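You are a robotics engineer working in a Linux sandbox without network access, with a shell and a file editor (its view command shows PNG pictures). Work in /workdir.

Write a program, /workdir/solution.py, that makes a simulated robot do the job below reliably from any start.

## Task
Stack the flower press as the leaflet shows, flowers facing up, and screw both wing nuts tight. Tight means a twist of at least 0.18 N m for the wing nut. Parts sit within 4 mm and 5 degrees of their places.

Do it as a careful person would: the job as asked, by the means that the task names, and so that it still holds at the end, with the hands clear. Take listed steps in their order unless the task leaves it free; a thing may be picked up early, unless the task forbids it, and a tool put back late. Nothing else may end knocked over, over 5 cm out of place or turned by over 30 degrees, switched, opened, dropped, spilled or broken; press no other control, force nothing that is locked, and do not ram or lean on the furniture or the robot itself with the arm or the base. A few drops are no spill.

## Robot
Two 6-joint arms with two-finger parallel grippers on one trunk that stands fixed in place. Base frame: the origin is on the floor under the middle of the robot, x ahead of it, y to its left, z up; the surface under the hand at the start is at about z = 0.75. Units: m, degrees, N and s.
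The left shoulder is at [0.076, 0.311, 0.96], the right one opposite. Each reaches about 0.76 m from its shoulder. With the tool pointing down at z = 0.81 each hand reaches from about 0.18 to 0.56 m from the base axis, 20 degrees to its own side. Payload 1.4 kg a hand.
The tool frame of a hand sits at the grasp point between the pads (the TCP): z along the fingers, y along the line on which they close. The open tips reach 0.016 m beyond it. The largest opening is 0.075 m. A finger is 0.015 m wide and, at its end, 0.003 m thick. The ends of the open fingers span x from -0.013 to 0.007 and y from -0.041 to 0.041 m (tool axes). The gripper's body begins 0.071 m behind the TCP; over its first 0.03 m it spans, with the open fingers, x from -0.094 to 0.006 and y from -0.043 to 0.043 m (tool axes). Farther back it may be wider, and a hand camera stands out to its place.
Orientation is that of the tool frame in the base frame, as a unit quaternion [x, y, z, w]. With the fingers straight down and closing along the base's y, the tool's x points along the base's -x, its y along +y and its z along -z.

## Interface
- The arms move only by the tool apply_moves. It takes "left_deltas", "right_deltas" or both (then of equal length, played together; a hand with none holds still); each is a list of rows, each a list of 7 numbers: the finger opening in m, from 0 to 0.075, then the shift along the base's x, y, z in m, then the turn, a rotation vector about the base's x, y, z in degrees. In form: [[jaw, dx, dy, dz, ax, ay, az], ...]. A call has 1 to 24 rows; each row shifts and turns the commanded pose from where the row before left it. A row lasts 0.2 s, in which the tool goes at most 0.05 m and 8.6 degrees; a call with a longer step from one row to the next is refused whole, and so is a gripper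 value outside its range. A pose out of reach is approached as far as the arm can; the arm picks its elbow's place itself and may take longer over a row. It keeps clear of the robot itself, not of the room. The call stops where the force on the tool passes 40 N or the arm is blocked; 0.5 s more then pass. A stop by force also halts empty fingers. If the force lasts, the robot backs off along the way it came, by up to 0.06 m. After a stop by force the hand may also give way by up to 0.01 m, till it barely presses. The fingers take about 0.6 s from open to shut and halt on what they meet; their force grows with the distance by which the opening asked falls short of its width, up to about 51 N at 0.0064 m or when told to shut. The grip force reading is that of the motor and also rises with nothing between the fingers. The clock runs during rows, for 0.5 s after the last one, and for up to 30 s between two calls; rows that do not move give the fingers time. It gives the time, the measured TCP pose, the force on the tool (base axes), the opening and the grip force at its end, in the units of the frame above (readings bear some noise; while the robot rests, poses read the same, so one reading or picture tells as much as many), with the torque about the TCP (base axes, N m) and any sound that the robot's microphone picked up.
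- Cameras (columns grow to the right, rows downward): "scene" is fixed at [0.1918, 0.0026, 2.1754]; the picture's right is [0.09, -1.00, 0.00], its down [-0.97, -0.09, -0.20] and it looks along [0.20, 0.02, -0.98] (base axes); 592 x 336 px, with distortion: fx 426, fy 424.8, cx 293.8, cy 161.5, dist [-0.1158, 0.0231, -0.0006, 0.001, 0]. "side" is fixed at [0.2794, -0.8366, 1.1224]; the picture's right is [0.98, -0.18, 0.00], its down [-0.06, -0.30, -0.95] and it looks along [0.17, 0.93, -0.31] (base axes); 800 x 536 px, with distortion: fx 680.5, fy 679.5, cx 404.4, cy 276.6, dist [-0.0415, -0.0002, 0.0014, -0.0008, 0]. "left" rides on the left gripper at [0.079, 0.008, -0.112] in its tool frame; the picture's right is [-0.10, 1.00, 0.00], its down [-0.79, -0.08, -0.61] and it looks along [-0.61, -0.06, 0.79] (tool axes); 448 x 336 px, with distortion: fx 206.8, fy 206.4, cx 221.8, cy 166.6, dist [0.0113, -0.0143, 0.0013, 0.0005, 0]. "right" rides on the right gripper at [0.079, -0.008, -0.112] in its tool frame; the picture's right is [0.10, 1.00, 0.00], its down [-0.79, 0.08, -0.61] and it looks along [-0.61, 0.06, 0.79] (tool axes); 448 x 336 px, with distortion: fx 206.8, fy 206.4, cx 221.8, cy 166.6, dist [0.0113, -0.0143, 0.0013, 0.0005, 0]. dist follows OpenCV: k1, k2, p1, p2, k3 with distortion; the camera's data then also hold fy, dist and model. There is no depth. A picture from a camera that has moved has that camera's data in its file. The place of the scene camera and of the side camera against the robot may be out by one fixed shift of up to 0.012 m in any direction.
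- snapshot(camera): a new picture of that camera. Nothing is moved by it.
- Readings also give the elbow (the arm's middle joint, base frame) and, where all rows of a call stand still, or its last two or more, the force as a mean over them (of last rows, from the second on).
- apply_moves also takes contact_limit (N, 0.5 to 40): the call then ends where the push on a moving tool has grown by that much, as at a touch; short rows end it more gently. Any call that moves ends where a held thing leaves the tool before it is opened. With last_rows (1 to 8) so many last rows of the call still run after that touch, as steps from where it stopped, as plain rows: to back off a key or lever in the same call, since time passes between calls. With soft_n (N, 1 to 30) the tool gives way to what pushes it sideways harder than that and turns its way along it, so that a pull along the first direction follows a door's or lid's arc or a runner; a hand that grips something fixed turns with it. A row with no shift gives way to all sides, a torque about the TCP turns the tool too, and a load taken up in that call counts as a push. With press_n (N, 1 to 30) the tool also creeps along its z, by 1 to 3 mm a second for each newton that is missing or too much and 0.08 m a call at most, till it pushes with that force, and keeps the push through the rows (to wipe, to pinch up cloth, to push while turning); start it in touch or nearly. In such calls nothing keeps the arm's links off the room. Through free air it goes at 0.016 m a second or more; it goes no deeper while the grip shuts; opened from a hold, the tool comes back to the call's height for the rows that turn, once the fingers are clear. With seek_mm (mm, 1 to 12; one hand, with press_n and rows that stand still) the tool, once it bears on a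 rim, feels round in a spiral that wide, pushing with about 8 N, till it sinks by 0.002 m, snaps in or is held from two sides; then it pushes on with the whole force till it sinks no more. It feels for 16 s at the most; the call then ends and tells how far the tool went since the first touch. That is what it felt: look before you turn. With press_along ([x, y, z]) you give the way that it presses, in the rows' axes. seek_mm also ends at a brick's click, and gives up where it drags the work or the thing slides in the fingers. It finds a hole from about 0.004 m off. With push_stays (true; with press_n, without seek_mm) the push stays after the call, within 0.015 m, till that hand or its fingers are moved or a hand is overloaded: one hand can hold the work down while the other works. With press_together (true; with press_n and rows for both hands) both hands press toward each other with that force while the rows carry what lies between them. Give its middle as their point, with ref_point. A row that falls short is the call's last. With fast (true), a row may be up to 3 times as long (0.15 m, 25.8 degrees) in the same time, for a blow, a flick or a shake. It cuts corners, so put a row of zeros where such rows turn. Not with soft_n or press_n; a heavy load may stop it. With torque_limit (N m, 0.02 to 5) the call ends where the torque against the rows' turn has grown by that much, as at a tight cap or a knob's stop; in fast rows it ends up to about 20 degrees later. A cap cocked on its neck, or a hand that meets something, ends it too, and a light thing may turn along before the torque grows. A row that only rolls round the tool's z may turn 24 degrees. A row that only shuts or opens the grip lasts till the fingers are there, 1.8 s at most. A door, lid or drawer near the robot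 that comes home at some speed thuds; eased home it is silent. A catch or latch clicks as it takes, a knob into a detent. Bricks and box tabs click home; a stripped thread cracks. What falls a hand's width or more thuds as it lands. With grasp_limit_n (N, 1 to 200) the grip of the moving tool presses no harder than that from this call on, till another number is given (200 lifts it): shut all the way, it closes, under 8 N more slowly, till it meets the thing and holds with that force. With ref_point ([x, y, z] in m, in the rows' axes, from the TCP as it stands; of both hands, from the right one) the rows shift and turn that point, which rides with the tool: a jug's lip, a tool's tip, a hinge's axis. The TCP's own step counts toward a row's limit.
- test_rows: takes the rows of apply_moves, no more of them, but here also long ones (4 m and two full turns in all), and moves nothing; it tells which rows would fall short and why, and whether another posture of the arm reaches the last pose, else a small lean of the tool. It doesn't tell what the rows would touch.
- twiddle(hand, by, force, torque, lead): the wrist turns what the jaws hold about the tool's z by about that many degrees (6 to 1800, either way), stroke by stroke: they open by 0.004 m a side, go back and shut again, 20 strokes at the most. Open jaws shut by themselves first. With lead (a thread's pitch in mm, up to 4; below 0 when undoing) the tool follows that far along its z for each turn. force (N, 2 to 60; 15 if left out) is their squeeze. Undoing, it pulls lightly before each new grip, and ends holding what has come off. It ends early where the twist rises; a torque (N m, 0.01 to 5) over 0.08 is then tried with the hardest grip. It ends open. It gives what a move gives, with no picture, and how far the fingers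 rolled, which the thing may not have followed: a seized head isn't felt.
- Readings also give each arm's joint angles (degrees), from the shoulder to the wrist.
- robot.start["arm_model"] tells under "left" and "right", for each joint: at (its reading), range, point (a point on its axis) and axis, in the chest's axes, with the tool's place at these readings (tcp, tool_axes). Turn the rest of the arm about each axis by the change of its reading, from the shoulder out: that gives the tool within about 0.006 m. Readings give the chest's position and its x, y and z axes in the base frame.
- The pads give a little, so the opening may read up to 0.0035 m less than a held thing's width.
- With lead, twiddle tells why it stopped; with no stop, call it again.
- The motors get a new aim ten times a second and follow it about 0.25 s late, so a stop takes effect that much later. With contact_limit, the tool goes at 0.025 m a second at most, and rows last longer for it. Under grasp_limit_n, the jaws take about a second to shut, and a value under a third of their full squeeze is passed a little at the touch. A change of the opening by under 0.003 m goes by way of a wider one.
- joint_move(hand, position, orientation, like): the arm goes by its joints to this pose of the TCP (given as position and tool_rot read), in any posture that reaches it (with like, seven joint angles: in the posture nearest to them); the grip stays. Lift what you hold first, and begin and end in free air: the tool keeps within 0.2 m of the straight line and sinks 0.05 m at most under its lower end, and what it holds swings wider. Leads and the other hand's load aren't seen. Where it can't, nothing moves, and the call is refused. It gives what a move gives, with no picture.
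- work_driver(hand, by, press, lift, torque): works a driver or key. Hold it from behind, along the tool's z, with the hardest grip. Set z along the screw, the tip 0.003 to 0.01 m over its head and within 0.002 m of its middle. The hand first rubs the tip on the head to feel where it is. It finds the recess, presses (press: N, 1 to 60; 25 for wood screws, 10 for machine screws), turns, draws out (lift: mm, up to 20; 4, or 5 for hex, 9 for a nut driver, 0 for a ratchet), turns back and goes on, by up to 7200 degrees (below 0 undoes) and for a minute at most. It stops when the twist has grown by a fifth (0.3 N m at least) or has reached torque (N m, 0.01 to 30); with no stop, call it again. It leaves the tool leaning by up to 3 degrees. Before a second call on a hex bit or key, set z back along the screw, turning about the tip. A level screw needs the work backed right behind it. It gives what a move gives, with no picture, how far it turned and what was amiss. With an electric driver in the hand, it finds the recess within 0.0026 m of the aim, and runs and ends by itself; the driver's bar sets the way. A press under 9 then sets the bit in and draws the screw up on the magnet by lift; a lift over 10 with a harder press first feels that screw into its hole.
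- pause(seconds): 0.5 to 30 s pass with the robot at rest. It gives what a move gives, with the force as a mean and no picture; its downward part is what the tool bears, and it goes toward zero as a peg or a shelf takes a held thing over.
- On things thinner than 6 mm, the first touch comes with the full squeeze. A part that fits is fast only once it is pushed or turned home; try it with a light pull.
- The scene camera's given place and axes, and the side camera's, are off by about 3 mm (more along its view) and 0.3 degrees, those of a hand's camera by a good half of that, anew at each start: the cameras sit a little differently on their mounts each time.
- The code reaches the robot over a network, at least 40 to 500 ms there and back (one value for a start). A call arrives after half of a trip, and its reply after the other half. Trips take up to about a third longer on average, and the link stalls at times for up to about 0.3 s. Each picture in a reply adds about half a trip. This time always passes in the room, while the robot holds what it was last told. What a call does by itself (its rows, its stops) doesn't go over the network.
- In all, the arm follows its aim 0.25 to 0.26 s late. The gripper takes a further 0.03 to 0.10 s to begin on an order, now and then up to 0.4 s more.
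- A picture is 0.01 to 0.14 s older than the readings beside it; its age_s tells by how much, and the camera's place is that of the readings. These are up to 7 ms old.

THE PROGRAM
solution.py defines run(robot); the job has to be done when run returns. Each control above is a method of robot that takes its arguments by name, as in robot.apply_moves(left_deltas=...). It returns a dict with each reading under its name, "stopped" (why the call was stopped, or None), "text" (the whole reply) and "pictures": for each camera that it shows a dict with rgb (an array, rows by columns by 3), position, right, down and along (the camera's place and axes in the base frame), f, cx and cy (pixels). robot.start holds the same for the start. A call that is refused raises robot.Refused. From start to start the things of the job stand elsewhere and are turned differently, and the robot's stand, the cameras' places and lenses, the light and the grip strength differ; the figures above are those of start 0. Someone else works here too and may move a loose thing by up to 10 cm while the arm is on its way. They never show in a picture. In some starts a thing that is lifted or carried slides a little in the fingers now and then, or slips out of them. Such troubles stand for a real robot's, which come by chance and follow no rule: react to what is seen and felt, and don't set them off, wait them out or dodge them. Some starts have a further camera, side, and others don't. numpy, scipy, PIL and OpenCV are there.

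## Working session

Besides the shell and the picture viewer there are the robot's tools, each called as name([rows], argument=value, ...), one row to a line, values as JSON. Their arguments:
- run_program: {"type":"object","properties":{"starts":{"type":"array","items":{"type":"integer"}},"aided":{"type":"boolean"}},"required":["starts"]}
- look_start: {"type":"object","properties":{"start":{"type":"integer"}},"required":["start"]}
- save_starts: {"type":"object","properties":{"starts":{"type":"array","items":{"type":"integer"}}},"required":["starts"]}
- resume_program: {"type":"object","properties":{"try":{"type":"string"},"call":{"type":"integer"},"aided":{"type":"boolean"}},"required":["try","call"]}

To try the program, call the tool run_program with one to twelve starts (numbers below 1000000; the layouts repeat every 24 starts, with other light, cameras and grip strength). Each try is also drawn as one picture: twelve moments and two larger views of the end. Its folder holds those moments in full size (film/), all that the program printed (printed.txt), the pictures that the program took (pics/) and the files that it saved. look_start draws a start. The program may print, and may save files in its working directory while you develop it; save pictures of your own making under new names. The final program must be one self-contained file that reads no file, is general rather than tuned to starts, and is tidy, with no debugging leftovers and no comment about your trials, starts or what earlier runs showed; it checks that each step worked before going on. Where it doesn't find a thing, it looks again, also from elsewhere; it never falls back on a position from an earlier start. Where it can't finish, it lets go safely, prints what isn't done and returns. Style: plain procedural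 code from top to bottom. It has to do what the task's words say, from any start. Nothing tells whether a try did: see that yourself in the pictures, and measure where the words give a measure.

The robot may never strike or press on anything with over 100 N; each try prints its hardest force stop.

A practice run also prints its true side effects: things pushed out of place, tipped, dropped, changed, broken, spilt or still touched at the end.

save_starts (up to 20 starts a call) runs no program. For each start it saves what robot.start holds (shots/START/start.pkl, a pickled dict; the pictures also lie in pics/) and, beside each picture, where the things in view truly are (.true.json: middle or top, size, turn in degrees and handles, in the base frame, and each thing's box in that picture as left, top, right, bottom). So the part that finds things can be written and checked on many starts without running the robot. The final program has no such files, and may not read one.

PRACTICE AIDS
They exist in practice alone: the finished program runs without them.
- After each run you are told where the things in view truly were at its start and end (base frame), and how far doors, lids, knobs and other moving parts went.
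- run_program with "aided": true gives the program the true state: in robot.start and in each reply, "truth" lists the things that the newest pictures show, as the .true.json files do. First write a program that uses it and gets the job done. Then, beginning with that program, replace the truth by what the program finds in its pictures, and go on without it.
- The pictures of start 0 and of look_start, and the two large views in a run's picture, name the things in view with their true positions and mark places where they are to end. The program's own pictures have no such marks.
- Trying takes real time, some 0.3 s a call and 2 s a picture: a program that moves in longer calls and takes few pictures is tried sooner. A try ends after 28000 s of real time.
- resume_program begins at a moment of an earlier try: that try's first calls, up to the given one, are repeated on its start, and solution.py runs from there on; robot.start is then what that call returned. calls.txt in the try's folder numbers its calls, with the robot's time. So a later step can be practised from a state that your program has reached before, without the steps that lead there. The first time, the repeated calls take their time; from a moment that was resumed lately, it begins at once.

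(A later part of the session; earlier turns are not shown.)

```bash
cd /workdir; wc -l src/*.py; cat tools/build.sh; python3 tools/lint.py | tail -20
```

```text
   403 src/10_core.py
   324 src/20_vision.py
    89 src/25_table.py
   110 src/27_small.py
   105 src/30_calib.py
   312 src/40_handle.py
   128 src/45_arrange.py
   186 src/50_stack.py
   223 src/60_fasten.py
   223 src/65_screw.py
    88 src/80_run.py
    39 src/95_dev.py
  2230 total
#!/bin/bash
# build.sh probe [python line]: dev build with hooks; build.sh final: plain
cd /workdir
if [ "$1" = final ]; then cat src/[0-8]*.py > solution.py; else cat src/[0-8]*.py src/95_dev.py probes/hooks.py $1 > solution.py; echo "$2" >> solution.py; fi
python3 -m py_compile solution.py; wc -l solution.py
unused []
long [252, 270] lines 2191
```

```bash
cd /workdir; cat src/10_core.py
```

```text
"""Stack the flower press, put on the washers and tighten the wing nuts.

Lengths are in metres and angles in degrees, unless a name says otherwise. A pose is a
4 x 4 matrix. The pose of a part is that of the middle of its top face, x along its length.
"""
import itertools

import cv2
import numpy as np
from scipy import ndimage
from scipy.spatial.transform import Rotation

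SIDE = {'left': 1, 'right': -1}
PARTNER = {'left': 'right', 'right': 'left'}
TABLE = 0.75
REST_PLATE, REST_TOP, BASE_TOP = TABLE + 0.005, TABLE + 0.012, TABLE + 0.015
BOLT_X = 0.085
BOLT_HEIGHT = 0.040
THREAD_PITCH = 0.001
TIGHT, HOLD_DOWN = 0.46, 25
GRIP_X = -0.078
HOLE_RADIUS = 0.004
NUT_ROOM = 0.035
RINGS = {'washer': (0.01, 0.0033, 0.002), 'nut': (0.007, 0.003, 0.008)}
WING = [(0.0055, -0.003), (0.0045, 0.001), (0.013, 0.009), (0.0165, 0.004)]
WIDTHS = {'plate': (0.05, 0.061), 'bolt': (0.0015, 0.009), 'washer': (0.015, 0.022), 'nut': (0.009, 0.016)}
BLOTTERS = ('pink', 'yellow', 'blue')
LEAFLET_ORDER = ('spacer', 'pink', 'spacer', 'yellow', 'spacer', 'blue', 'spacer', 'board')
SIZE = {'base': (0.22, 0.08, 0.015), 'board': (0.22, 0.058, 0.012), 'spacer': (0.2, 0.056, 0.003),
        **{colour: (0.2, 0.056, 0.002) for colour in BLOTTERS}}

UPPER_ARM, FOREARM, ELBOW_STRAIGHT = 0.264, 0.25224, np.radians(13.76)
WRIST_TO_TCP = np.array([0.044, 0.0, 0.1663])
JOINT_RANGE = np.radians([[-140, -84, 27, -84, -84, -114], [140, 114, 170, 84, 84, 114]])
JOINT_STIFFNESS = np.array([80, 80, 80, 10, 10, 10])
OPEN, TIP = 0.075, 0.016
TRUNK_RADIUS = 0.12
# Centre and radius of balls round the hand's camera, the gripper's body and the wrist.
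HAND_BALLS = np.array([(0.079, 0, -0.112, 0.025), (-0.085, 0.04, -0.085, 0.02), (-0.085, -0.04, -0.085, 0.02),
                       (0, 0.04, -0.085, 0.02), (0, -0.04, -0.085, 0.02), (-0.044, 0, -0.24, 0.08)])
FINGER_BALLS = np.array([(x, y * side, z, 0.006) for side in (1, -1)
                         for x, y, z in ((0, 0.02, 0.012), (-0.02, 0.022, -0.008), (-0.04, 0.022, -0.028))])
# Azimuth toward the arm's own side, radius and pitch of the views that cover the table.
SWEEP = ((-42, 0.42, 0), (-30, 0.64, 25), (-5, 0.4, 0), (0, 0.63, 25), (-50, 0.27, -10), (30, 0.45, 0),
         (10, 0.26, -10))

state = {}


class Trouble(Exception):
    """A step did not work out."""


# ---------------------------------------------------------------- geometry

def shift(x=0.0, y=0.0, z=0.0):
    pose = np.eye(4)
    pose[:3, 3] = x, y, z
    return pose


def spin(axis, radians):
    pose = np.eye(4)
    i, j = (axis + 1) % 3, (axis + 2) % 3
    pose[i, i] = pose[j, j] = np.cos(radians)
    pose[j, i] = np.sin(radians)
    pose[i, j] = -pose[j, i]
    return pose


def turn(degrees):
    return spin(2, np.radians(degrees))


def twist(motion):
    """The pose for a shift and a rotation vector in radians."""
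    pose = shift(*motion[:3])
    pose[:3, :3] = Rotation.from_rotvec(motion[3:]).as_matrix()
    return pose


def untwist(pose):
    return np.r_[pose[:3, 3], Rotation.from_matrix(pose[:3, :3]).as_rotvec()]


def adjoint(pose):
    rotation = pose[:3, :3]
    return np.block([[rotation, np.cross(pose[:3, 3], rotation, axisb=0, axisc=0)], [np.zeros((3, 3)), rotation]])


def spread(mm, degrees):
    """Standard deviations for a twist."""
    return np.r_[np.ones(3) * mm / 1000, np.radians(np.ones(3) * degrees)]


def inverse(pose):
    return np.linalg.inv(pose)


def apply(pose, points):
    return np.asarray(points) @ pose[:3, :3].T + pose[:3, 3]


def wrap(degrees, period=360):
    return (degrees + period / 2) % period - period / 2


def yaw_of(pose):
    return np.degrees(np.arctan2(-pose[0, 1], pose[1, 1]))


def level(pose, z):
    return shift(*pose[:2, 3], z) @ turn(yaw_of(pose))


def distance(a, b):
    """The horizontal distance between two poses."""
    return np.linalg.norm(a[:2, 3] - b[:2, 3])


def hang(heading, pitch=0.0, roll=0.0):
    """The tool pointing down, its camera behind; pitch leans the fingers ahead, roll to the left."""
    return turn(heading) @ spin(0, np.radians(roll)) @ spin(1, np.radians(180 - pitch))


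def corners(part, margin=0.0):
    length, width, thickness = SIZE[part['kind']]
    x, y = length / 2 + margin, width / 2 + margin
    top = [(x, y), (-x, y), (-x, -y), (x, -y)]
    return apply(part['at'], [(*point, z) for z in (0, -thickness) for point in top])


def depth_inside(part, points):
    """How far points lie inside the footprint of a part; below 0 outside."""
    local = apply(inverse(level(part['at'], 0)), points)[..., :2]
    beyond = np.abs(local) - np.array(SIZE[part['kind']][:2]) / 2
    return -np.linalg.norm(np.maximum(beyond, 0), axis=-1) - np.minimum(beyond.max(-1), 0)


def face_points(part, fraction=(1.0, 1.0), count=(21, 7)):
    x, y = (np.linspace(-0.5, 0.5, n) * f * s for n, f, s in zip(count, fraction, SIZE[part['kind']]))
    return apply(part['at'], [(i, j, 0) for i in x for j in y])


# ---------------------------------------------------------------- the arms' kinematics

def shoulder(hand):
    return np.array([0.06, 0.3 * SIDE[hand], 0.96])


def forward(hand, joints):
    azimuth, lift, elbow, wrist, sway, roll = joints
    return (shift(*shoulder(hand)) @ spin(2, azimuth) @ shift(x=0.02) @ spin(1, lift) @ shift(z=UPPER_ARM)
            @ spin(1, elbow - ELBOW_STRAIGHT) @ shift(z=FOREARM) @ spin(1, wrist + ELBOW_STRAIGHT)
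            @ shift(z=0.074) @ spin(0, -sway) @ spin(2, -roll) @ shift(*WRIST_TO_TCP))


def backward(hand, pose):
    """Joint angles in radians for a pose, or an array of poses; out of reach the elbow comes out straight."""
    x, y, z = np.moveaxis(pose[..., :3, 3] - pose[..., :3, :3] @ WRIST_TO_TCP - shoulder(hand), -1, 0)
    azimuth = np.arctan2(y, x)
    cos, sin = np.cos(azimuth)[..., None], np.sin(azimuth)[..., None]
    ahead, left = cos * pose[..., 0, :] + sin * pose[..., 1, :], cos * pose[..., 1, :] - sin * pose[..., 0, :]
    slope = np.arctan2(ahead[..., 2], pose[..., 2, 2]) % (2 * np.pi)
    out, up = np.hypot(x, y) - 0.02 - 0.074 * np.sin(slope), z - 0.074 * np.cos(slope)
    bend = np.arccos(np.clip((out ** 2 + up ** 2 - UPPER_ARM ** 2 - FOREARM ** 2) / (2 * UPPER_ARM * FOREARM), -1, 1))
    lift = np.arctan2(out, up) - np.arctan2(FOREARM * np.sin(bend), UPPER_ARM + FOREARM * np.cos(bend))
    elbow = bend + ELBOW_STRAIGHT
    return np.stack([azimuth, lift, elbow, slope - lift - elbow, np.arcsin(left[..., 2]),
                     -np.arctan2(left[..., 0], left[..., 1])], -1)


# An arm's errors: joint offsets, sag of four joints, a shift of the tool, a twist of the camera
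# on its mount, and the pixels by which bright faces bloom in its pictures.
ERROR_SPREAD = np.r_[np.radians([1.5, 1.5, 2, 4, 3, 3, 1, 1, 1, 1]), [0.005] * 3, spread(2.5, 0.25), 0.4]
MIDDLE_JOINTS = np.radians([0, 10, 100, 70, 0, 0])


def joint_errors(joints, errors):
    lift, elbow, wrist, sway, roll = joints[1:]
    hand_lever = np.sin(lift + elbow + wrist)
    fore_lever = np.sin(lift + elbow - ELBOW_STRAIGHT) - 1 + 0.4 * hand_lever
    levers = [np.sin(lift) + 0.6 * fore_lever, fore_lever, hand_lever, np.sin(sway)]
    return errors[:6] + np.r_[0, errors[6:10] * levers, 0]


def arm_shift(hand, errors):
    bent = MIDDLE_JOINTS + joint_errors(MIDDLE_JOINTS, errors)
    return shift(*(forward(hand, MIDDLE_JOINTS) - forward(hand, bent))[:3, 3] + errors[10:13])


def true_pose(hand, reading, errors=None):
    errors = state['errors'][hand] if errors is None else errors
    joints = backward(hand, reading)
    bent = forward(hand, joints + joint_errors(joints, errors))
    return arm_shift(hand, errors) @ bent @ inverse(forward(hand, joints)) @ reading


def joints_for(hand, pose):
    """What the joints read when the tool truly is at this pose."""
    errors = state['errors'][hand]
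    joints = backward(hand, inverse(state['shift'][hand]) @ pose)
    return joints - joint_errors(joints - joint_errors(joints, errors), errors)


def wall_gap(poses):
    return state['wall'] - (poses[..., 1, :3] @ HAND_BALLS[:, :3].T + HAND_BALLS[:, 3]).max(-1) - poses[..., 1, 3]


def trunk_gap(poses):
    balls = poses[..., :2, :3] @ HAND_BALLS[:, :3].T + poses[..., :2, 3:]
    return (np.linalg.norm(balls, axis=-2) - HAND_BALLS[:, 3]).min(-1) - TRUNK_RADIUS


def ease(hand, poses):
    """The degrees that the joints, and the millimetres that the hand, have to spare; below 0 a pose is out of reach."""
    joints = np.degrees(backward(hand, inverse(state['shift'][hand]) @ poses))
    margin = np.minimum(joints - [-100, -50, 34, -80, -78, -110], [100, 110, 160, 80, 78, 110] - joints).min(-1)
    return np.minimum(margin, 1000 * np.minimum(wall_gap(poses), trunk_gap(poses)))


def azimuth_of(hand, pose):
    x, y = pose[:2, 3] - shoulder(hand)[:2]
    return np.degrees(np.arctan2(y, x))


def radius_of(hand, pose):
    return np.linalg.norm(pose[:2, 3] - shoulder(hand)[:2])


# ---------------------------------------------------------------- moving

def reading_of(hand):
    pose = shift(*state['reply'][hand + '_position'])
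    pose[:3, :3] = Rotation.from_quat(state['reply'][hand + '_tool_rot']).as_matrix()
    return pose


def tool_at(hand):
    return true_pose(hand, reading_of(hand))


def aim_of(hand):
    return true_pose(hand, state['command'][hand])


def width_of(hand):
    return state['reply'][hand + '_width']


def rows_to(hand, goal):
    """The rows that take the command to a pose. They are rounded as the robot rounds them, so that the two keep step."""
    def way_left():
        command = state['command'][hand]
        return np.r_[(goal - command)[:3, 3], np.degrees(untwist(goal @ inverse(command))[3:])]

    count = int(max(np.linalg.norm(way_left()[:3]) / 0.048, np.linalg.norm(way_left()[3:]) / 8.4)) + 1
    rows = []
    for left in range(count, 0, -1):
        move_by, turn_by = (way_left()[:3] / left).round(4), (way_left()[3:] / left).round(1)
        command = twist(np.r_[0, 0, 0, np.radians(turn_by)]) @ state['command'][hand]
        command[:3, 3] = state['command'][hand][:3, 3] + move_by
        state['command'][hand] = command
        rows.append([state['jaw'][hand], *move_by.tolist(), *turn_by.tolist()])
    return rows


def follow(hand, poses, **options):
    """Play true tool poses, one a row. Returns why the robot stopped early, or None."""
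    rows = [row for pose in poses for row in rows_to(hand, forward(hand, np.clip(joints_for(hand, pose), *JOINT_RANGE)))]
    for first in range(0, len(rows), 24):
        state['reply'] = state['robot'].apply_moves(**{hand + '_deltas': rows[first:first + 24]}, **options)
        if state['reply']['stopped']:
            state['command'][hand] = reading_of(hand)
            break
    return state['reply']['stopped']


def to_polar(hand, pose):
    centre = apply(pose, -WRIST_TO_TCP) - shoulder(hand)
    azimuth, heading = np.degrees(np.arctan2(centre[1], centre[0])), yaw_of(pose)
    local = turn(-heading) @ pose
    pitch, roll = np.arctan2(local[0, 2], -local[0, 0]), np.arcsin(local[2, 1])
    return np.array([azimuth, np.hypot(*centre[:2]), pose[2, 3], wrap(heading - azimuth), *np.degrees([pitch, roll])])


def from_polar(hand, polar):
    azimuth, radius, z, heading, pitch, roll = polar
    pose = hang(azimuth + heading, pitch, roll)
    pose[:3, 3] = shoulder(hand) + turn(azimuth)[:3, 0] * radius + pose[:3, :3] @ WRIST_TO_TCP
    pose[2, 3] = z
    return pose


def eased(count):
    t = np.arange(1, count + 1) / count
    return t ** 3 * (10 - 15 * t + 6 * t * t)


def path(hand, start, goal, speed=0.2, least=3):
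    """A smooth way that swings the wrist round the shoulder, so that it stays in reach."""
    a, b = to_polar(hand, start), to_polar(hand, goal)
    swing = np.linalg.norm((b - a)[3:] + [b[0] - a[0], 0, 0])
    seconds = max(np.linalg.norm((goal - start)[:3, 3]) / speed, swing / (200 * speed)) * 1.9
    return [from_polar(hand, a + (b - a) * t) for t in eased(max(least, int(np.ceil(seconds / 0.2))))]


def move(hand, *goals, speed=0.2, jaw=None, settle=0):
    if jaw is not None:
        state['jaw'][hand] = jaw
    poses = [aim_of(hand)]
    for goal in goals:
        poses += path(hand, poses[-1], goal, speed)
    stopped = follow(hand, poses[1:] + poses[-1:] * settle)
    if stopped:
        raise Trouble(f'the {hand} arm was stopped: {stopped}')


def within_reach(hand, pose, margin=0):
    """The pose, drawn in toward the shoulder as far as the elbow needs."""
    polar = to_polar(hand, pose)
    while polar[1] > 0.25 and np.degrees(joints_for(hand, from_polar(hand, polar))[2]) < 30 + margin:
        polar[1] -= 0.002
    return from_polar(hand, polar)


def raised(hand, pose, by):
    return within_reach(hand, shift(z=by) @ pose)


def resume_command(hand):
    """In free air: if the robot has cut rows short and so lost step with the command, give it that pose outright."""
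    command = state['command'][hand]
    astray = untwist(inverse(shift(*command[:3, 3])) @ reading_of(hand) @ inverse(command) @ shift(*command[:3, 3]))
    if np.any(np.abs(astray) > spread([10, 10, 18], 4)):
        state['reply'] = state['robot'].joint_move(
            hand=hand, position=command[:3, 3].tolist(), like=state['reply'][hand + '_joint angles'],
            orientation=Rotation.from_matrix(command[:3, :3]).as_quat().tolist())
        if state['reply']['stopped']:
            state['command'][hand] = reading_of(hand)


def travel(hand, goal, height=0.86, speed=0.2, jaw=None, settle=2):
    """Go up, across and down."""
    stops = [raised(hand, pose, height - pose[2, 3]) for pose in (aim_of(hand), goal) if pose[2, 3] < height - 0.005]
    move(hand, *stops, goal, speed=speed, jaw=jaw, settle=settle)
    resume_command(hand)


def nudge(pose, goal, actual, gain=1.0):
    """Correct a pose by the way from actual to goal."""
    moved = twist(np.r_[0, 0, 0, gain * untwist(goal @ inverse(actual))[3:]]) @ pose
    moved[:3, 3] = pose[:3, 3] + gain * (goal - actual)[:3, 3]
    return moved


def steer(hand, goal, speed=0.1, gain=1.0):
    """Move the command by the way that the tool still has to go."""
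    move(hand, nudge(aim_of(hand), goal, tool_at(hand), gain), speed=speed, settle=1)


def trim(hand, goal, tolerance=0.0015):
    """Work off what the soft joints leave of a move, unless the tool has come to bear on something."""
    for _ in range(4):
        error = untwist(inverse(goal) @ tool_at(hand))
        there = np.linalg.norm(error[:3]) < tolerance and np.linalg.norm(error[3:]) < np.radians(0.8)
        if there or (tool_at(hand) - aim_of(hand))[2, 3] > 0.013:
            break
        steer(hand, goal, gain=0.8)


def bearing_down(hand, pose, force):
    """The aim at which the soft joints press the fingertips straight down, while the tool is held at a pose."""
    joints = joints_for(hand, pose)
    heights = [apply(forward(hand, joints + step), (0, 0, TIP))[2] for step in np.eye(7, 6) * 1e-5]
    levers = (np.array(heights[:6]) - heights[6]) / 1e-5
    return true_pose(hand, forward(hand, joints - force * levers / JOINT_STIFFNESS))


def set_jaw(hand, opening, **options):
    state['jaw'][hand] = opening
    follow(hand, [aim_of(hand)], **options)
    return width_of(hand)


def park(hand):
    """Swing an arm out of the scene camera's view, keeping off the wall."""
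    side = SIDE[hand]
    poses = [from_polar(hand, (azimuth * side, 0.24, 0.99, -20 * side, 0, 0)) for azimuth in (50, 40, 30, 20)]
    goal = next((pose for pose in poses if wall_gap(pose) > 0.015), poses[-1])
    if np.linalg.norm((goal - aim_of(hand))[:3, 3]) > 0.03:
        travel(hand, goal, settle=1)


def begin(robot):
    state.update(robot=robot, reply=robot.start, scene_twist=np.zeros(6), wall=0.5, stack=[], held=None,
                 loose={'washer': [], 'nut': []}, nuts={}, retry=0, excess={hand: 0.0 for hand in SIDE},
                 errors={hand: np.zeros(len(ERROR_SPREAD)) for hand in SIDE},
                 shift={hand: np.eye(4) for hand in SIDE}, jaw={hand: OPEN for hand in SIDE})
    state['command'] = {hand: reading_of(hand) for hand in SIDE}
    state['mount'] = {hand: inverse(reading_of(hand)) @ given_pose(robot.start['pictures'][hand]) for hand in SIDE}
```

```bash
cd /workdir; cat src/40_handle.py src/45_arrange.py
```

```text
# ---------------------------------------------------------------- handling flat parts

def survey():
    """With both arms out of the way, look over the whole table."""
    for hand in SIDE:
        park(hand)
    view = take_view('scene')
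    return view, find_parts(view)


def sweep_views(stand_off):
    """Views from the hands' cameras that cover the table, each taken when it is asked for."""
    for spots, hand in itertools.product((SWEEP[:4], SWEEP[4:]), SIDE):
        for azimuth, radius, pitch in spots:
            park(PARTNER[hand])
            point = shoulder(hand) * [1, 1, 0] + turn(azimuth * SIDE[hand])[:3, 0] * radius + [0, 0, TABLE]
            travel(hand, viewpoint(hand, point, 0, pitch, stand_off), height=0.88, jaw=OPEN)
            yield take_view(hand)


def view_of(pose, stand_off):
    """A view of a place from the nearer hand, from another side at each retry."""
    hand = min(SIDE, key=lambda hand: radius_of(hand, pose))
    park(PARTNER[hand])
    pitch = 10 + 100 * max(radius_of(hand, pose) - 0.5, 0)
    heading = (0, 30, -30)[state['retry'] % 3]
    travel(hand, viewpoint(hand, pose[:3, 3], heading, pitch, stand_off), height=0.88, jaw=OPEN)
    return take_view(hand)


def off_the_press(parts):
    return [part for part in parts if part['kind'] != 'base' and overlap(part, base_part()) < 0.5]


def loose_parts(kind):
    """The flat parts beside the press. If the scene camera shows none of a kind, the hands go and look for one."""
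    parts = off_the_press(survey()[1])
    if any(part['kind'] == kind for part in parts):
        return parts
    for view in sweep_views(0.33):
        for hint in off_the_press(find_parts(view) + find_parts(take_view('scene'))):
            if not any(overlap(hint, part) > 0.5 for part in parts):
                parts += [part for part in find_parts(view_of(hint['at'], 0.26)) if overlap(part, hint) > 0.5]
            if any(part['kind'] == kind for part in parts):
                return parts
    raise Trouble(f'no {kind} is to be seen')


def stack_height():
    return sum(SIZE[kind][2] for kind in state['stack'])


def base_part():
    return {'kind': 'base', 'at': state['base']}


def clear_of_press(poses, balls=HAND_BALLS):
    """Whether balls on the hand stay off the stack, the bolts and their nuts, for an array of tool poses."""
    local = (inverse(state['base']) @ poses)[..., None, :3, :]
    x, y, z = np.moveaxis((local[..., :3] @ balls[:, :3, None])[..., 0] + local[..., 3], -1, 0)
    boxes = [(np.abs(x) - 0.11, np.abs(y) - 0.04, z + 0.006),
             (np.abs(x) - 0.11, np.abs(y) - 0.03, z - stack_height() + 0.006)]
    for side in (1, -1):
        size = 0.017 if side in state['nuts'] else 0.006
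        boxes.append((np.abs(x - side * BOLT_X) - size, np.abs(y) - size, z - BOLT_HEIGHT - size))
    return (np.linalg.norm(np.maximum(boxes, 0), axis=1) > balls[:, 3]).all((0, -1))


def grip_on(end, pitch, roll):
    """A tool pose in a flat part's frame: the fingers beside it, near the end that is under the camera."""
    depth = 0.0072 + 0.00012 * abs(roll) - 0.004 * abs(np.sin(np.radians(pitch)))
    return turn(end) @ shift(GRIP_X, 0, -depth) @ hang(0, pitch, roll) @ shift(z=-TIP)


def grip_choices(rolls=(0, 4, -4, 8, -8), pitches=(0, 10, -10, 20, 30)):
    """The grips on a flat part, and what speaks against each."""
    choices = list(itertools.product((0, 180), pitches, rolls))
    return (np.array([grip_on(*choice) for choice in choices]),
            np.array([0.12 * abs(pitch) + 0.8 * abs(roll) for _, pitch, roll in choices]))


def comfort(hand, poses, rise):
    """How well a hand reaches poses and the way above them: 0 at best, very low where it does not."""
    margin = np.minimum(ease(hand, poses), ease(hand, shift(z=rise) @ poses))
    return np.where(margin > 0, np.minimum(margin, 14) - 14, -1000)


def look_at(hand, part, freedom):
    """Fit a part in a new picture of a hand's camera; None if it is not there. It may lie tilted on something."""
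    view = take_view(hand)
    fit = refine(view, part, freedom)
    for widen in (1, 2):
        if not sound(fit):
            correction = search(view, [part], part['at'], freedom * widen)
            fit = refine(view, {**part, 'at': correction @ part['at']}, freedom)
    if not sound(fit, 0.85):
        for roll, pitch, height in itertools.product((-9, 0, 9), (-5, 0, 5), (0, 0.008, 0.016)):
            tilted = part['at'] @ twist([0, 0, height, *np.radians([roll, pitch, 0])])
            other = refine(view, {**part, 'at': tilted}, freedom)
            if sound(other, fit['fit'] + 0.04 if sound(fit, 0.65) else 0.75):
                fit = other
    return fit if sound(fit, 0.65) else None


def press_at(view, base):
    """The base and its stack as one part, with those of their edges that stand out in a view."""
    if not state['stack']:
        return {'kind': 'base', 'at': base}
    layers, rows = [('base', np.eye(4)), (state['stack'][-1], state['top'])], []
    for (kind, place), (other, other_place) in itertools.permutations(layers):
        points, normals, sides = outline(kind, holes=False)
        points = apply(place, points)
        beside = without(view, corners({'kind': other, 'at': base @ other_place}), margin=1)
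        keep = seen(beside, project(view, apply(base, points + 0.002 * normals)))
        rows.append((points[keep], normals[keep], sides[keep]))
    if not any(len(points) for points, _, _ in rows):
        raise Trouble('the press is not in view')
    return {'kind': 'base', 'at': base, 'outline': tuple(np.concatenate(column) for column in zip(*rows))}


def end_support(view, base):
    """How many of the parallel edges at the press's ends show where a pose of the base puts them."""
    layers = [('base', base), ('base', base @ shift(z=-SIZE['base'][2]))]
    layers += [(kind, base @ state['top']) for kind in state['stack'][-1:]]
    support = 0
    for kind, pose in layers:
        points, normals, sides = outline(kind, holes=False)
        misses, _, visible = measure_edges(view, pose, (points[sides < 2], normals[sides < 2], sides[sides < 2]), 0, 2)
        support += (np.abs(misses) < 1.3).sum() / max(visible.sum(), 10)
    return support


def see_base(view, guess, *hidden, just_seen=False):
    """The base's pose in a hand's view, apart from what hides it.

    If it was just seen from about here, its long sides are enough: its end may lie in the hand's shadow.
    """
    view = without(view, *hidden, margin=2)
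    if just_seen:
        fit = refine(view, press_at(view, guess), spread([1.5, 3, 2.5], [0.5, 0.5, 1]), (4, 2.5, 2.5, 2))
        if np.any(fit['sides'][2:4] > 0.7) and fit['fit'] > 0.4 and distance(fit['at'], guess) < 0.005:
            return fit['at']
    for widen in (0, 1, 2):
        if widen:
            guess = search(view, [press_at(view, guess)], guess,
                           spread([6 * widen, 6 * widen, 2], [0.3, 0.3, 3 * widen])) @ guess
        fits = [refine(view, press_at(view, guess @ shift(x)), spread([4, 4, 2.5], [0.5, 0.5, 1.5]))
                for x in (0, 0.005, -0.005)]
        fit = max(fits, key=lambda fit: 2 * fit['fit'] + end_support(view, fit['at']) - 30 * distance(fit['at'], guess))
        if fit['fit'] > 0.75 - 0.07 * widen and not np.any(np.fmax(fit['sides'][0:4:2], fit['sides'][1:4:2]) < 0.5):
            return fit['at']
    raise Trouble('the base is not where it was seen')


def inspect(hand, part, grip):
    """From above the place of a grip, find just where a part lies."""
    for rise, back in ((0.07, 0.0), (0.12, 0.03)):
        hover = shift(z=rise) @ part['at'] @ grip @ shift(x=back)
        travel(hand, within_reach(hand, hover), jaw=OPEN)
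        fit = look_at(hand, part, spread([5, 5, 6], [6, 4, 2]))
        if fit:
            return fit
    raise Trouble(f"the {part['kind']} is not where it was seen")


def close_on(hand, goal, opening):
    """Come down round a thing with open fingers and shut them. Gives the width of what they hold."""
    goal = shift(z=max(TABLE - 0.001 - apply(goal, (0.004, 0, TIP))[2], 0)) @ goal
    move(hand, raised(hand, goal, 0.024), jaw=opening, speed=0.12, settle=1)
    trim(hand, raised(hand, goal, 0.019), 0.002)
    steer(hand, shift(z=0.001) @ goal)
    trim(hand, goal, 0.002)
    return set_jaw(hand, 0.0)


def grasp(hand, kind, goal, opening):
    if not WIDTHS[kind][0] < close_on(hand, goal, opening) < WIDTHS[kind][1]:
        raise Trouble(f'the fingers missed the {kind}')


def touch_down(hand, touch):
    """Feel down to a pose at which the tool must touch something, and learn how far it is below its camera."""
    move(hand, raised(hand, touch, 0.024), speed=0.12, settle=1)
    trim(hand, raised(hand, touch, 0.02), 0.002)
    heights = [np.inf, tool_at(hand)[2, 3]]
    for step in (0.014, *[0.006] * 7):
        move(hand, shift(z=-step) @ aim_of(hand), speed=0.06, settle=1)
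        heights.append(tool_at(hand)[2, 3])
        if heights[-3] - heights[-1] < 0.0035:
            break
    excess = heights[-2] - touch[2, 3]
    if abs(state['excess'][hand] + excess) > 0.011:
        raise Trouble('the fingers do not touch at the height they should')
    state['excess'][hand] += excess
    errors = state['errors'][hand].copy()
    errors[12] -= excess
    errors[13:16] += excess * camera_on(hand, touch)[2, :3]
    state['errors'][hand], state['shift'][hand] = errors, arm_shift(hand, errors)


def rise(hand, by, jaw=None):
    move(hand, raised(hand, aim_of(hand), by), speed=0.1, jaw=jaw, settle=1)


def held_fit(view):
    """Find where the flat part sits in the fingers; if it has slid, its near hole tells how far."""
    held = state['held']
    if width_of(view['camera']) < 0.045:
        raise Trouble(f"the {held['kind']} slipped out of the fingers")
    pose, freedom = view['tool'] @ held['at'], spread([1.5, 0.6, 1], [1, 1.5, 0.6])
    fit = refine(view, {'kind': held['kind'], 'at': pose}, freedom, (3, 2, 2), GRIP_X)
    if not (fit['sides'][4] > 0.6 and fit['fit'] > 0.7):
        for slide, droop in itertools.product(np.linspace(-0.015, 0.015, 11), np.radians([0, 5, 10, 16])):
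            start = pose @ shift(GRIP_X) @ spin(1, droop) @ shift(slide - GRIP_X)
            other = refine(view, {**fit, 'at': start}, freedom, (3, 2), GRIP_X)
            if other['sides'][4] > 0.7 and other['fit'] > fit['fit'] + 0.1 - 0.3 * (fit['sides'][4] < 0.15):
                fit = other
    if fit['fit'] < 0.45:
        raise Trouble(f"the {held['kind']} is not seen in the fingers")
    held['at'] = inverse(view['tool']) @ fit['at']
    return fit


def pick_up(hand, part, grip):
    """Take a flat part. In the hand, its x points away from the camera."""
    end = turn(0 if grip[0, 0] < 0 else 180)
    grasp(hand, 'plate', part['at'] @ grip, 0.07)
    state['held'] = {'kind': part['kind'], 'hand': hand, 'from': part['at'] @ end,
                     'at': inverse(tool_at(hand)) @ part['at'] @ end}
    state['held']['at'][1, 3] = (inverse(grip) @ end)[1, 3]
    rise(hand, 0.05)
    held_fit(take_view(hand))


def let_go(hand, opening=0.07):
    set_jaw(hand, opening)
    state['held'] = None
    rise(hand, 0.06)


def put_down(hand, place):
    """Lay the held part at a place."""
    goal = place @ inverse(state['held']['at'])
    travel(hand, raised(hand, goal, 0.03), speed=0.15)
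    if state['held']['kind'] in RINGS:
        touch_down(hand, goal)
        move(hand, tool_at(hand), speed=0.05)
    else:
        trim(hand, raised(hand, goal, 0.02), 0.003)
        steer(hand, goal, speed=0.05)
    let_go(hand, min(width_of(hand) + 0.015, OPEN))


def reaching_out(point, direction, lean):
    """The two tool poses with the fingertips at a point that lean out in a direction, one finger under the other."""
    return np.array([shift(*point) @ hang(direction + 90 * side, 0, -lean * side) @ shift(z=-TIP) for side in (1, -1)])


def slide(hand, start, way):
    """Lower the fingertips onto a pose, and slide them along a way with a light push."""
    trim(hand, raised(hand, start, 0.012), 0.003)
    pressed = shift(z=-0.013) @ nudge(aim_of(hand), start, tool_at(hand))
    move(hand, pressed, speed=0.05, settle=1)
    pressed[2, 3] = min(pressed[2, 3], start[2, 3] - 0.01)
    follow(hand, [shift(*way * t) @ pressed for t in np.linspace(0, 1, int(np.linalg.norm(way) / 0.006) + 2)])
    for _ in range(2):
        left = (start[:2, 3] + way - tool_at(hand)[:2, 3]) @ way / (way @ way)
        move(hand, shift(*way * max(left, 0)) @ aim_of(hand), speed=0.04, settle=1)


def drag(hand, part, way):
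    """Pull a flat part along with the tips of the shut fingers, leaning as far as the reach needs."""
    poses = np.concatenate([reaching_out(part['at'][:3, 3], azimuth_of(hand, part['at']) + sway, lean)
                            for lean in (25, 35) for sway in (10, -10)])
    poses = np.stack([poses, shift(*way) @ poses], 1)
    scores = (comfort(hand, poses, 0.02) - 1000 * ~clear_of_press(poses)).min(1) - 0.05 * np.arange(len(poses))
    if scores.max() < -100:
        raise Trouble(f"the {part['kind']} is out of reach")
    travel(hand, raised(hand, poses[scores.argmax(), 0], 0.03), jaw=0.0)
    slide(hand, poses[scores.argmax(), 0], way)
    move(hand, shift(z=0.05) @ tool_at(hand), speed=0.1)


def carry_by_edge(hand, part, way):
    """Pinch the near edge of a far part on its rest, with one finger under it, and lay it down nearer."""
    back, opening = way / np.linalg.norm(way), 0.028
    direction = np.degrees(np.arctan2(-back[1], -back[0]))

    def pinches(inside, lift):
        point = np.r_[part['at'][:2, 3] + back * (SIZE[part['kind']][1] / 2 - inside), REST_TOP + 0.001 + lift]
        return np.concatenate([reaching_out(point, direction, lean) for lean in (48, 52)])

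    clear = clear_of_press(shift(*way) @ pinches(0, 0))
    choice = (np.minimum(ease(hand, pinches(0.024, 0)), 5) - 1000 * ~clear).argmax()
    travel(hand, raised(hand, pinches(-0.015, 0)[choice], 0.05), jaw=opening)
    part = look_at(hand, part, spread([5, 5, 4], [2, 2, 2]))
    if not part:
        raise Trouble('the far part is not where it was seen')
    touch_down(hand, pinches(-0.018, 0)[choice])
    move(hand, pinches(-0.012, 0.018)[choice], speed=0.06, settle=1)
    for inside in (-0.012, 0.022):
        steer(hand, pinches(inside, 0.003)[choice], speed=0.06)
        trim(hand, pinches(inside, 0.003)[choice], 0.0025)
    if set_jaw(hand, 0.0, grasp_limit_n=15) < 0.0005:
        raise Trouble(f"the fingers missed the {part['kind']}")
    lifted = pinches(0.028, 0.05)[choice]
    move(hand, within_reach(hand, lifted), shift(*way) @ lifted, shift(*way, -0.027) @ lifted, speed=0.08, settle=1)
    set_jaw(hand, opening, grasp_limit_n=200)
    way_out = [(0.016, 0.003), (-0.022, 0.003), (-0.022, 0.06)]
    move(hand, *(shift(*way) @ pinches(*stop)[choice] for stop in way_out), speed=0.08)


# ---------------------------------------------------------------- making room to work

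def bolt_tip(base, side):
    return base @ shift(side * BOLT_X, 0, BOLT_HEIGHT)


def facing_away(hand, bases):
    """Poses of the base, turned so that the bolt at -x is on this hand's side."""
    return np.where(bases[..., 1:2, :1] * SIDE[hand] < 0, bases, bases @ turn(180))


def locate_base(hand):
    """Look at the base from above with a hand's camera."""
    travel(hand, viewpoint(hand, state['base'][:3, 3], (0, 40, -40)[state['retry'] % 3], 15, 0.23), height=0.88)
    state['base'] = level(see_base(take_view(hand), state['base']), BASE_TOP)


def work_costs(bases):
    """What speaks against each place for the base: both hands lay plates on it, and either turns each nut."""
    grips, strains = grip_choices(rolls=(0,), pitches=(0, 10, 20, 30))
    near = grips[:, 0, 3] < 0
    cost = sum((2 * strains[near] - comfort(hand, facing_away(hand, bases)[:, None] @ grips[near], 0.06)).min(1)
               for hand in SIDE) + 200 * np.maximum(np.abs(bases[:, 0, 0]) - 0.45, 0)
    for side in (1, -1):
        tips = bolt_tip(bases, side)[:, :2, 3]
        radius = np.min([np.linalg.norm(tips - (state['shift'][hand][:2, 3] + shoulder(hand)[:2]), axis=1)
                         for hand in SIDE], axis=0)
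        cost += 250 * np.maximum(radius - 0.45, 0) + 1000 * np.maximum(radius - 0.52, 0)
        cost += 500 * np.maximum(0.3 - radius, 0)
    return cost


def plan_carry(goal):
    """The best way to carry the base by a bolt: its score, the hand, the grip and the pose to reach."""
    height = stack_height() + 0.004
    options = []
    for hand, side in itertools.product(SIDE, (1, -1)):
        heading = azimuth_of(hand, bolt_tip(state['base'], side)) - yaw_of(state['base'])
        leans = list(itertools.product(range(-75, 76, 15), (0, 15, 28, 38, 45)))
        grips = np.array([shift(side * BOLT_X, 0, height + 0.0004 * max(pitch - 30, 0)) @ hang(heading + sway, pitch)
                          @ shift(z=-TIP) for sway, pitch in leans])
        first = comfort(hand, state['base'] @ grips, 0.03) - [0.1 * pitch + 0.01 * abs(sway) for sway, pitch in leans]
        for end in (goal, goal @ turn(180)):
            scores = first + comfort(hand, end @ grips, 0.05) - 0.06 * abs(wrap(yaw_of(end) - yaw_of(state['base'])))
            options.append((scores.max(), hand, grips[scores.argmax()], end))
    return max(options, key=lambda option: option[0])


def gap_to(bases, nut):
    """How far the middle of a wing nut is from the footprint of the base, for an array of its poses."""
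    local = (inverse(bases) @ nut['at'])[..., :2, 3]
    return np.linalg.norm(np.maximum(np.abs(local) - np.array(SIZE['base'][:2]) / 2, 0), axis=-1)


def choose_work_place(bare):
    """The place for the base that suits the work best, and what speaks against it. Wing nuts may have to make way."""
    places, gaps = free_places('base', bare | round_nuts() | footprint(base_part(), 0.012), 0.011)
    middle = (places[:, 0, 3] < 0.6) & (np.abs(places[:, 1, 3]) < 0.25)
    places, gaps = places[middle], gaps[middle]
    turned = np.abs(wrap(np.degrees(np.arctan2(places[:, 1, 0], places[:, 0, 0])) - yaw_of(state['base']), 180))
    costs = (work_costs(places) + 300 * np.maximum(0.03 - gaps, 0) + 0.03 * turned
             + 15 * np.linalg.norm(places[:, :2, 3] - state['base'][:2, 3], axis=1))
    for nut in state['loose']['nut']:
        costs += np.where(gap_to(places, nut) < NUT_ROOM, 15, 300 * np.maximum(0.054 - gap_to(places, nut), 0))
    for index in np.argsort(costs)[:200:5]:
        if plan_carry(places[index])[0] > -100:
            return places[index], costs[index]
    raise Trouble('there is no place for the base that both hands reach')


def carry_base(goal):
    """Lift the base by one of its bolts, over whatever stands in the way, and set it down at a goal."""
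    _, hand, grip, end = plan_carry(goal)
    travel(hand, raised(hand, state['base'] @ grip, 0.075), height=0.88, jaw=OPEN)
    state['base'] = level(see_base(take_view(hand), state['base']), BASE_TOP)
    grasp(hand, 'bolt', state['base'] @ grip, 0.04)
    grip = inverse(state['base']) @ tool_at(hand)
    state['held'] = {'kind': 'base', 'hand': hand}
    rise(hand, 0.06)
    move(hand, raised(hand, end @ grip, 0.06), speed=0.08, settle=2)
    for height in (0.025, 0.018, 0.0):
        steer(hand, shift(z=height) @ end @ grip, speed=0.04)
    trim(hand, end @ grip, 0.003)
    state['base'] = level(tool_at(hand) @ inverse(grip), BASE_TOP)
    move(hand, shift(z=-0.002) @ tool_at(hand), speed=0.05)
    let_go(hand, 0.04)
    locate_base(hand)


def pull_closer(hand, part, others):
    """Drag a part across its length toward the arm, as far as it is needed and the way is free."""
    across = part['at'][:2, 1] * np.sign(part['at'][:2, 1] @ (shoulder(hand)[:2] - part['at'][:2, 3]))
    way = 0.0
    while way < 0.3:
        moved = {**part, 'at': shift(*across * (way + 0.005)) @ part['at']}
        if radius_of(hand, moved['at']) < 0.44 or any(overlap(moved, other, 0.022) > 0 for other in others):
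            break
        way += 0.005
    if way > 0.09 and radius_of(hand, part['at']) > 0.635:
        carry_by_edge(hand, part, across * (way - 0.06))
    elif way > 0.01:
        drag(hand, part, across * way)
    return way > 0.01


def clear_board(board, bare):
    """Take the board off the blotters and lay it on the bare table."""
    hand = 'right' if board['at'][1, 3] < 0.1 else 'left'
    travel(hand, viewpoint(hand, board['at'][:3, 3], 0, 20, 0.22), jaw=OPEN)
    board = look_at(hand, board, spread([6, 6, 8], [8, 5, 2])) or board
    places, gaps = free_places('board', bare, 0.016)
    costs = 300 * np.maximum(0.035 - gaps, 0) + 20 * np.abs(places[:, 1, 3] + 0.45)
    order = np.argsort(costs)[:1500]
    places, costs = np.r_[places[order], places[order] @ turn(180)], np.tile(costs[order], 2)
    grips, strains = grip_choices(rolls=(0, 5, -5, 10, -10))
    first = comfort(hand, board['at'] @ grips, 0.02) - strains + 100 * ((board['at'] @ grips)[:, 2, 3] - TABLE)
    first -= 1000 * ~clear_of_press(board['at'] @ grips)
    if first.max() < -100:
        drag(hand, board, 0.06 * (shoulder(hand)[:2] - board['at'][:2, 3]) / radius_of(hand, board['at']))
        return
    scores = first + comfort(hand, places[:, None] @ grips, 0.03) - costs[:, None]
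    place, grip = np.unravel_index(scores.argmax(), scores.shape)
    if scores.max() < -100:
        raise Trouble('there is no free place for the board')
    pick_up(hand, inspect(hand, board, grips[grip]), grips[grip])
    put_down(hand, places[place] @ turn(0 if grips[grip][0, 0] < 0 else 180))
```

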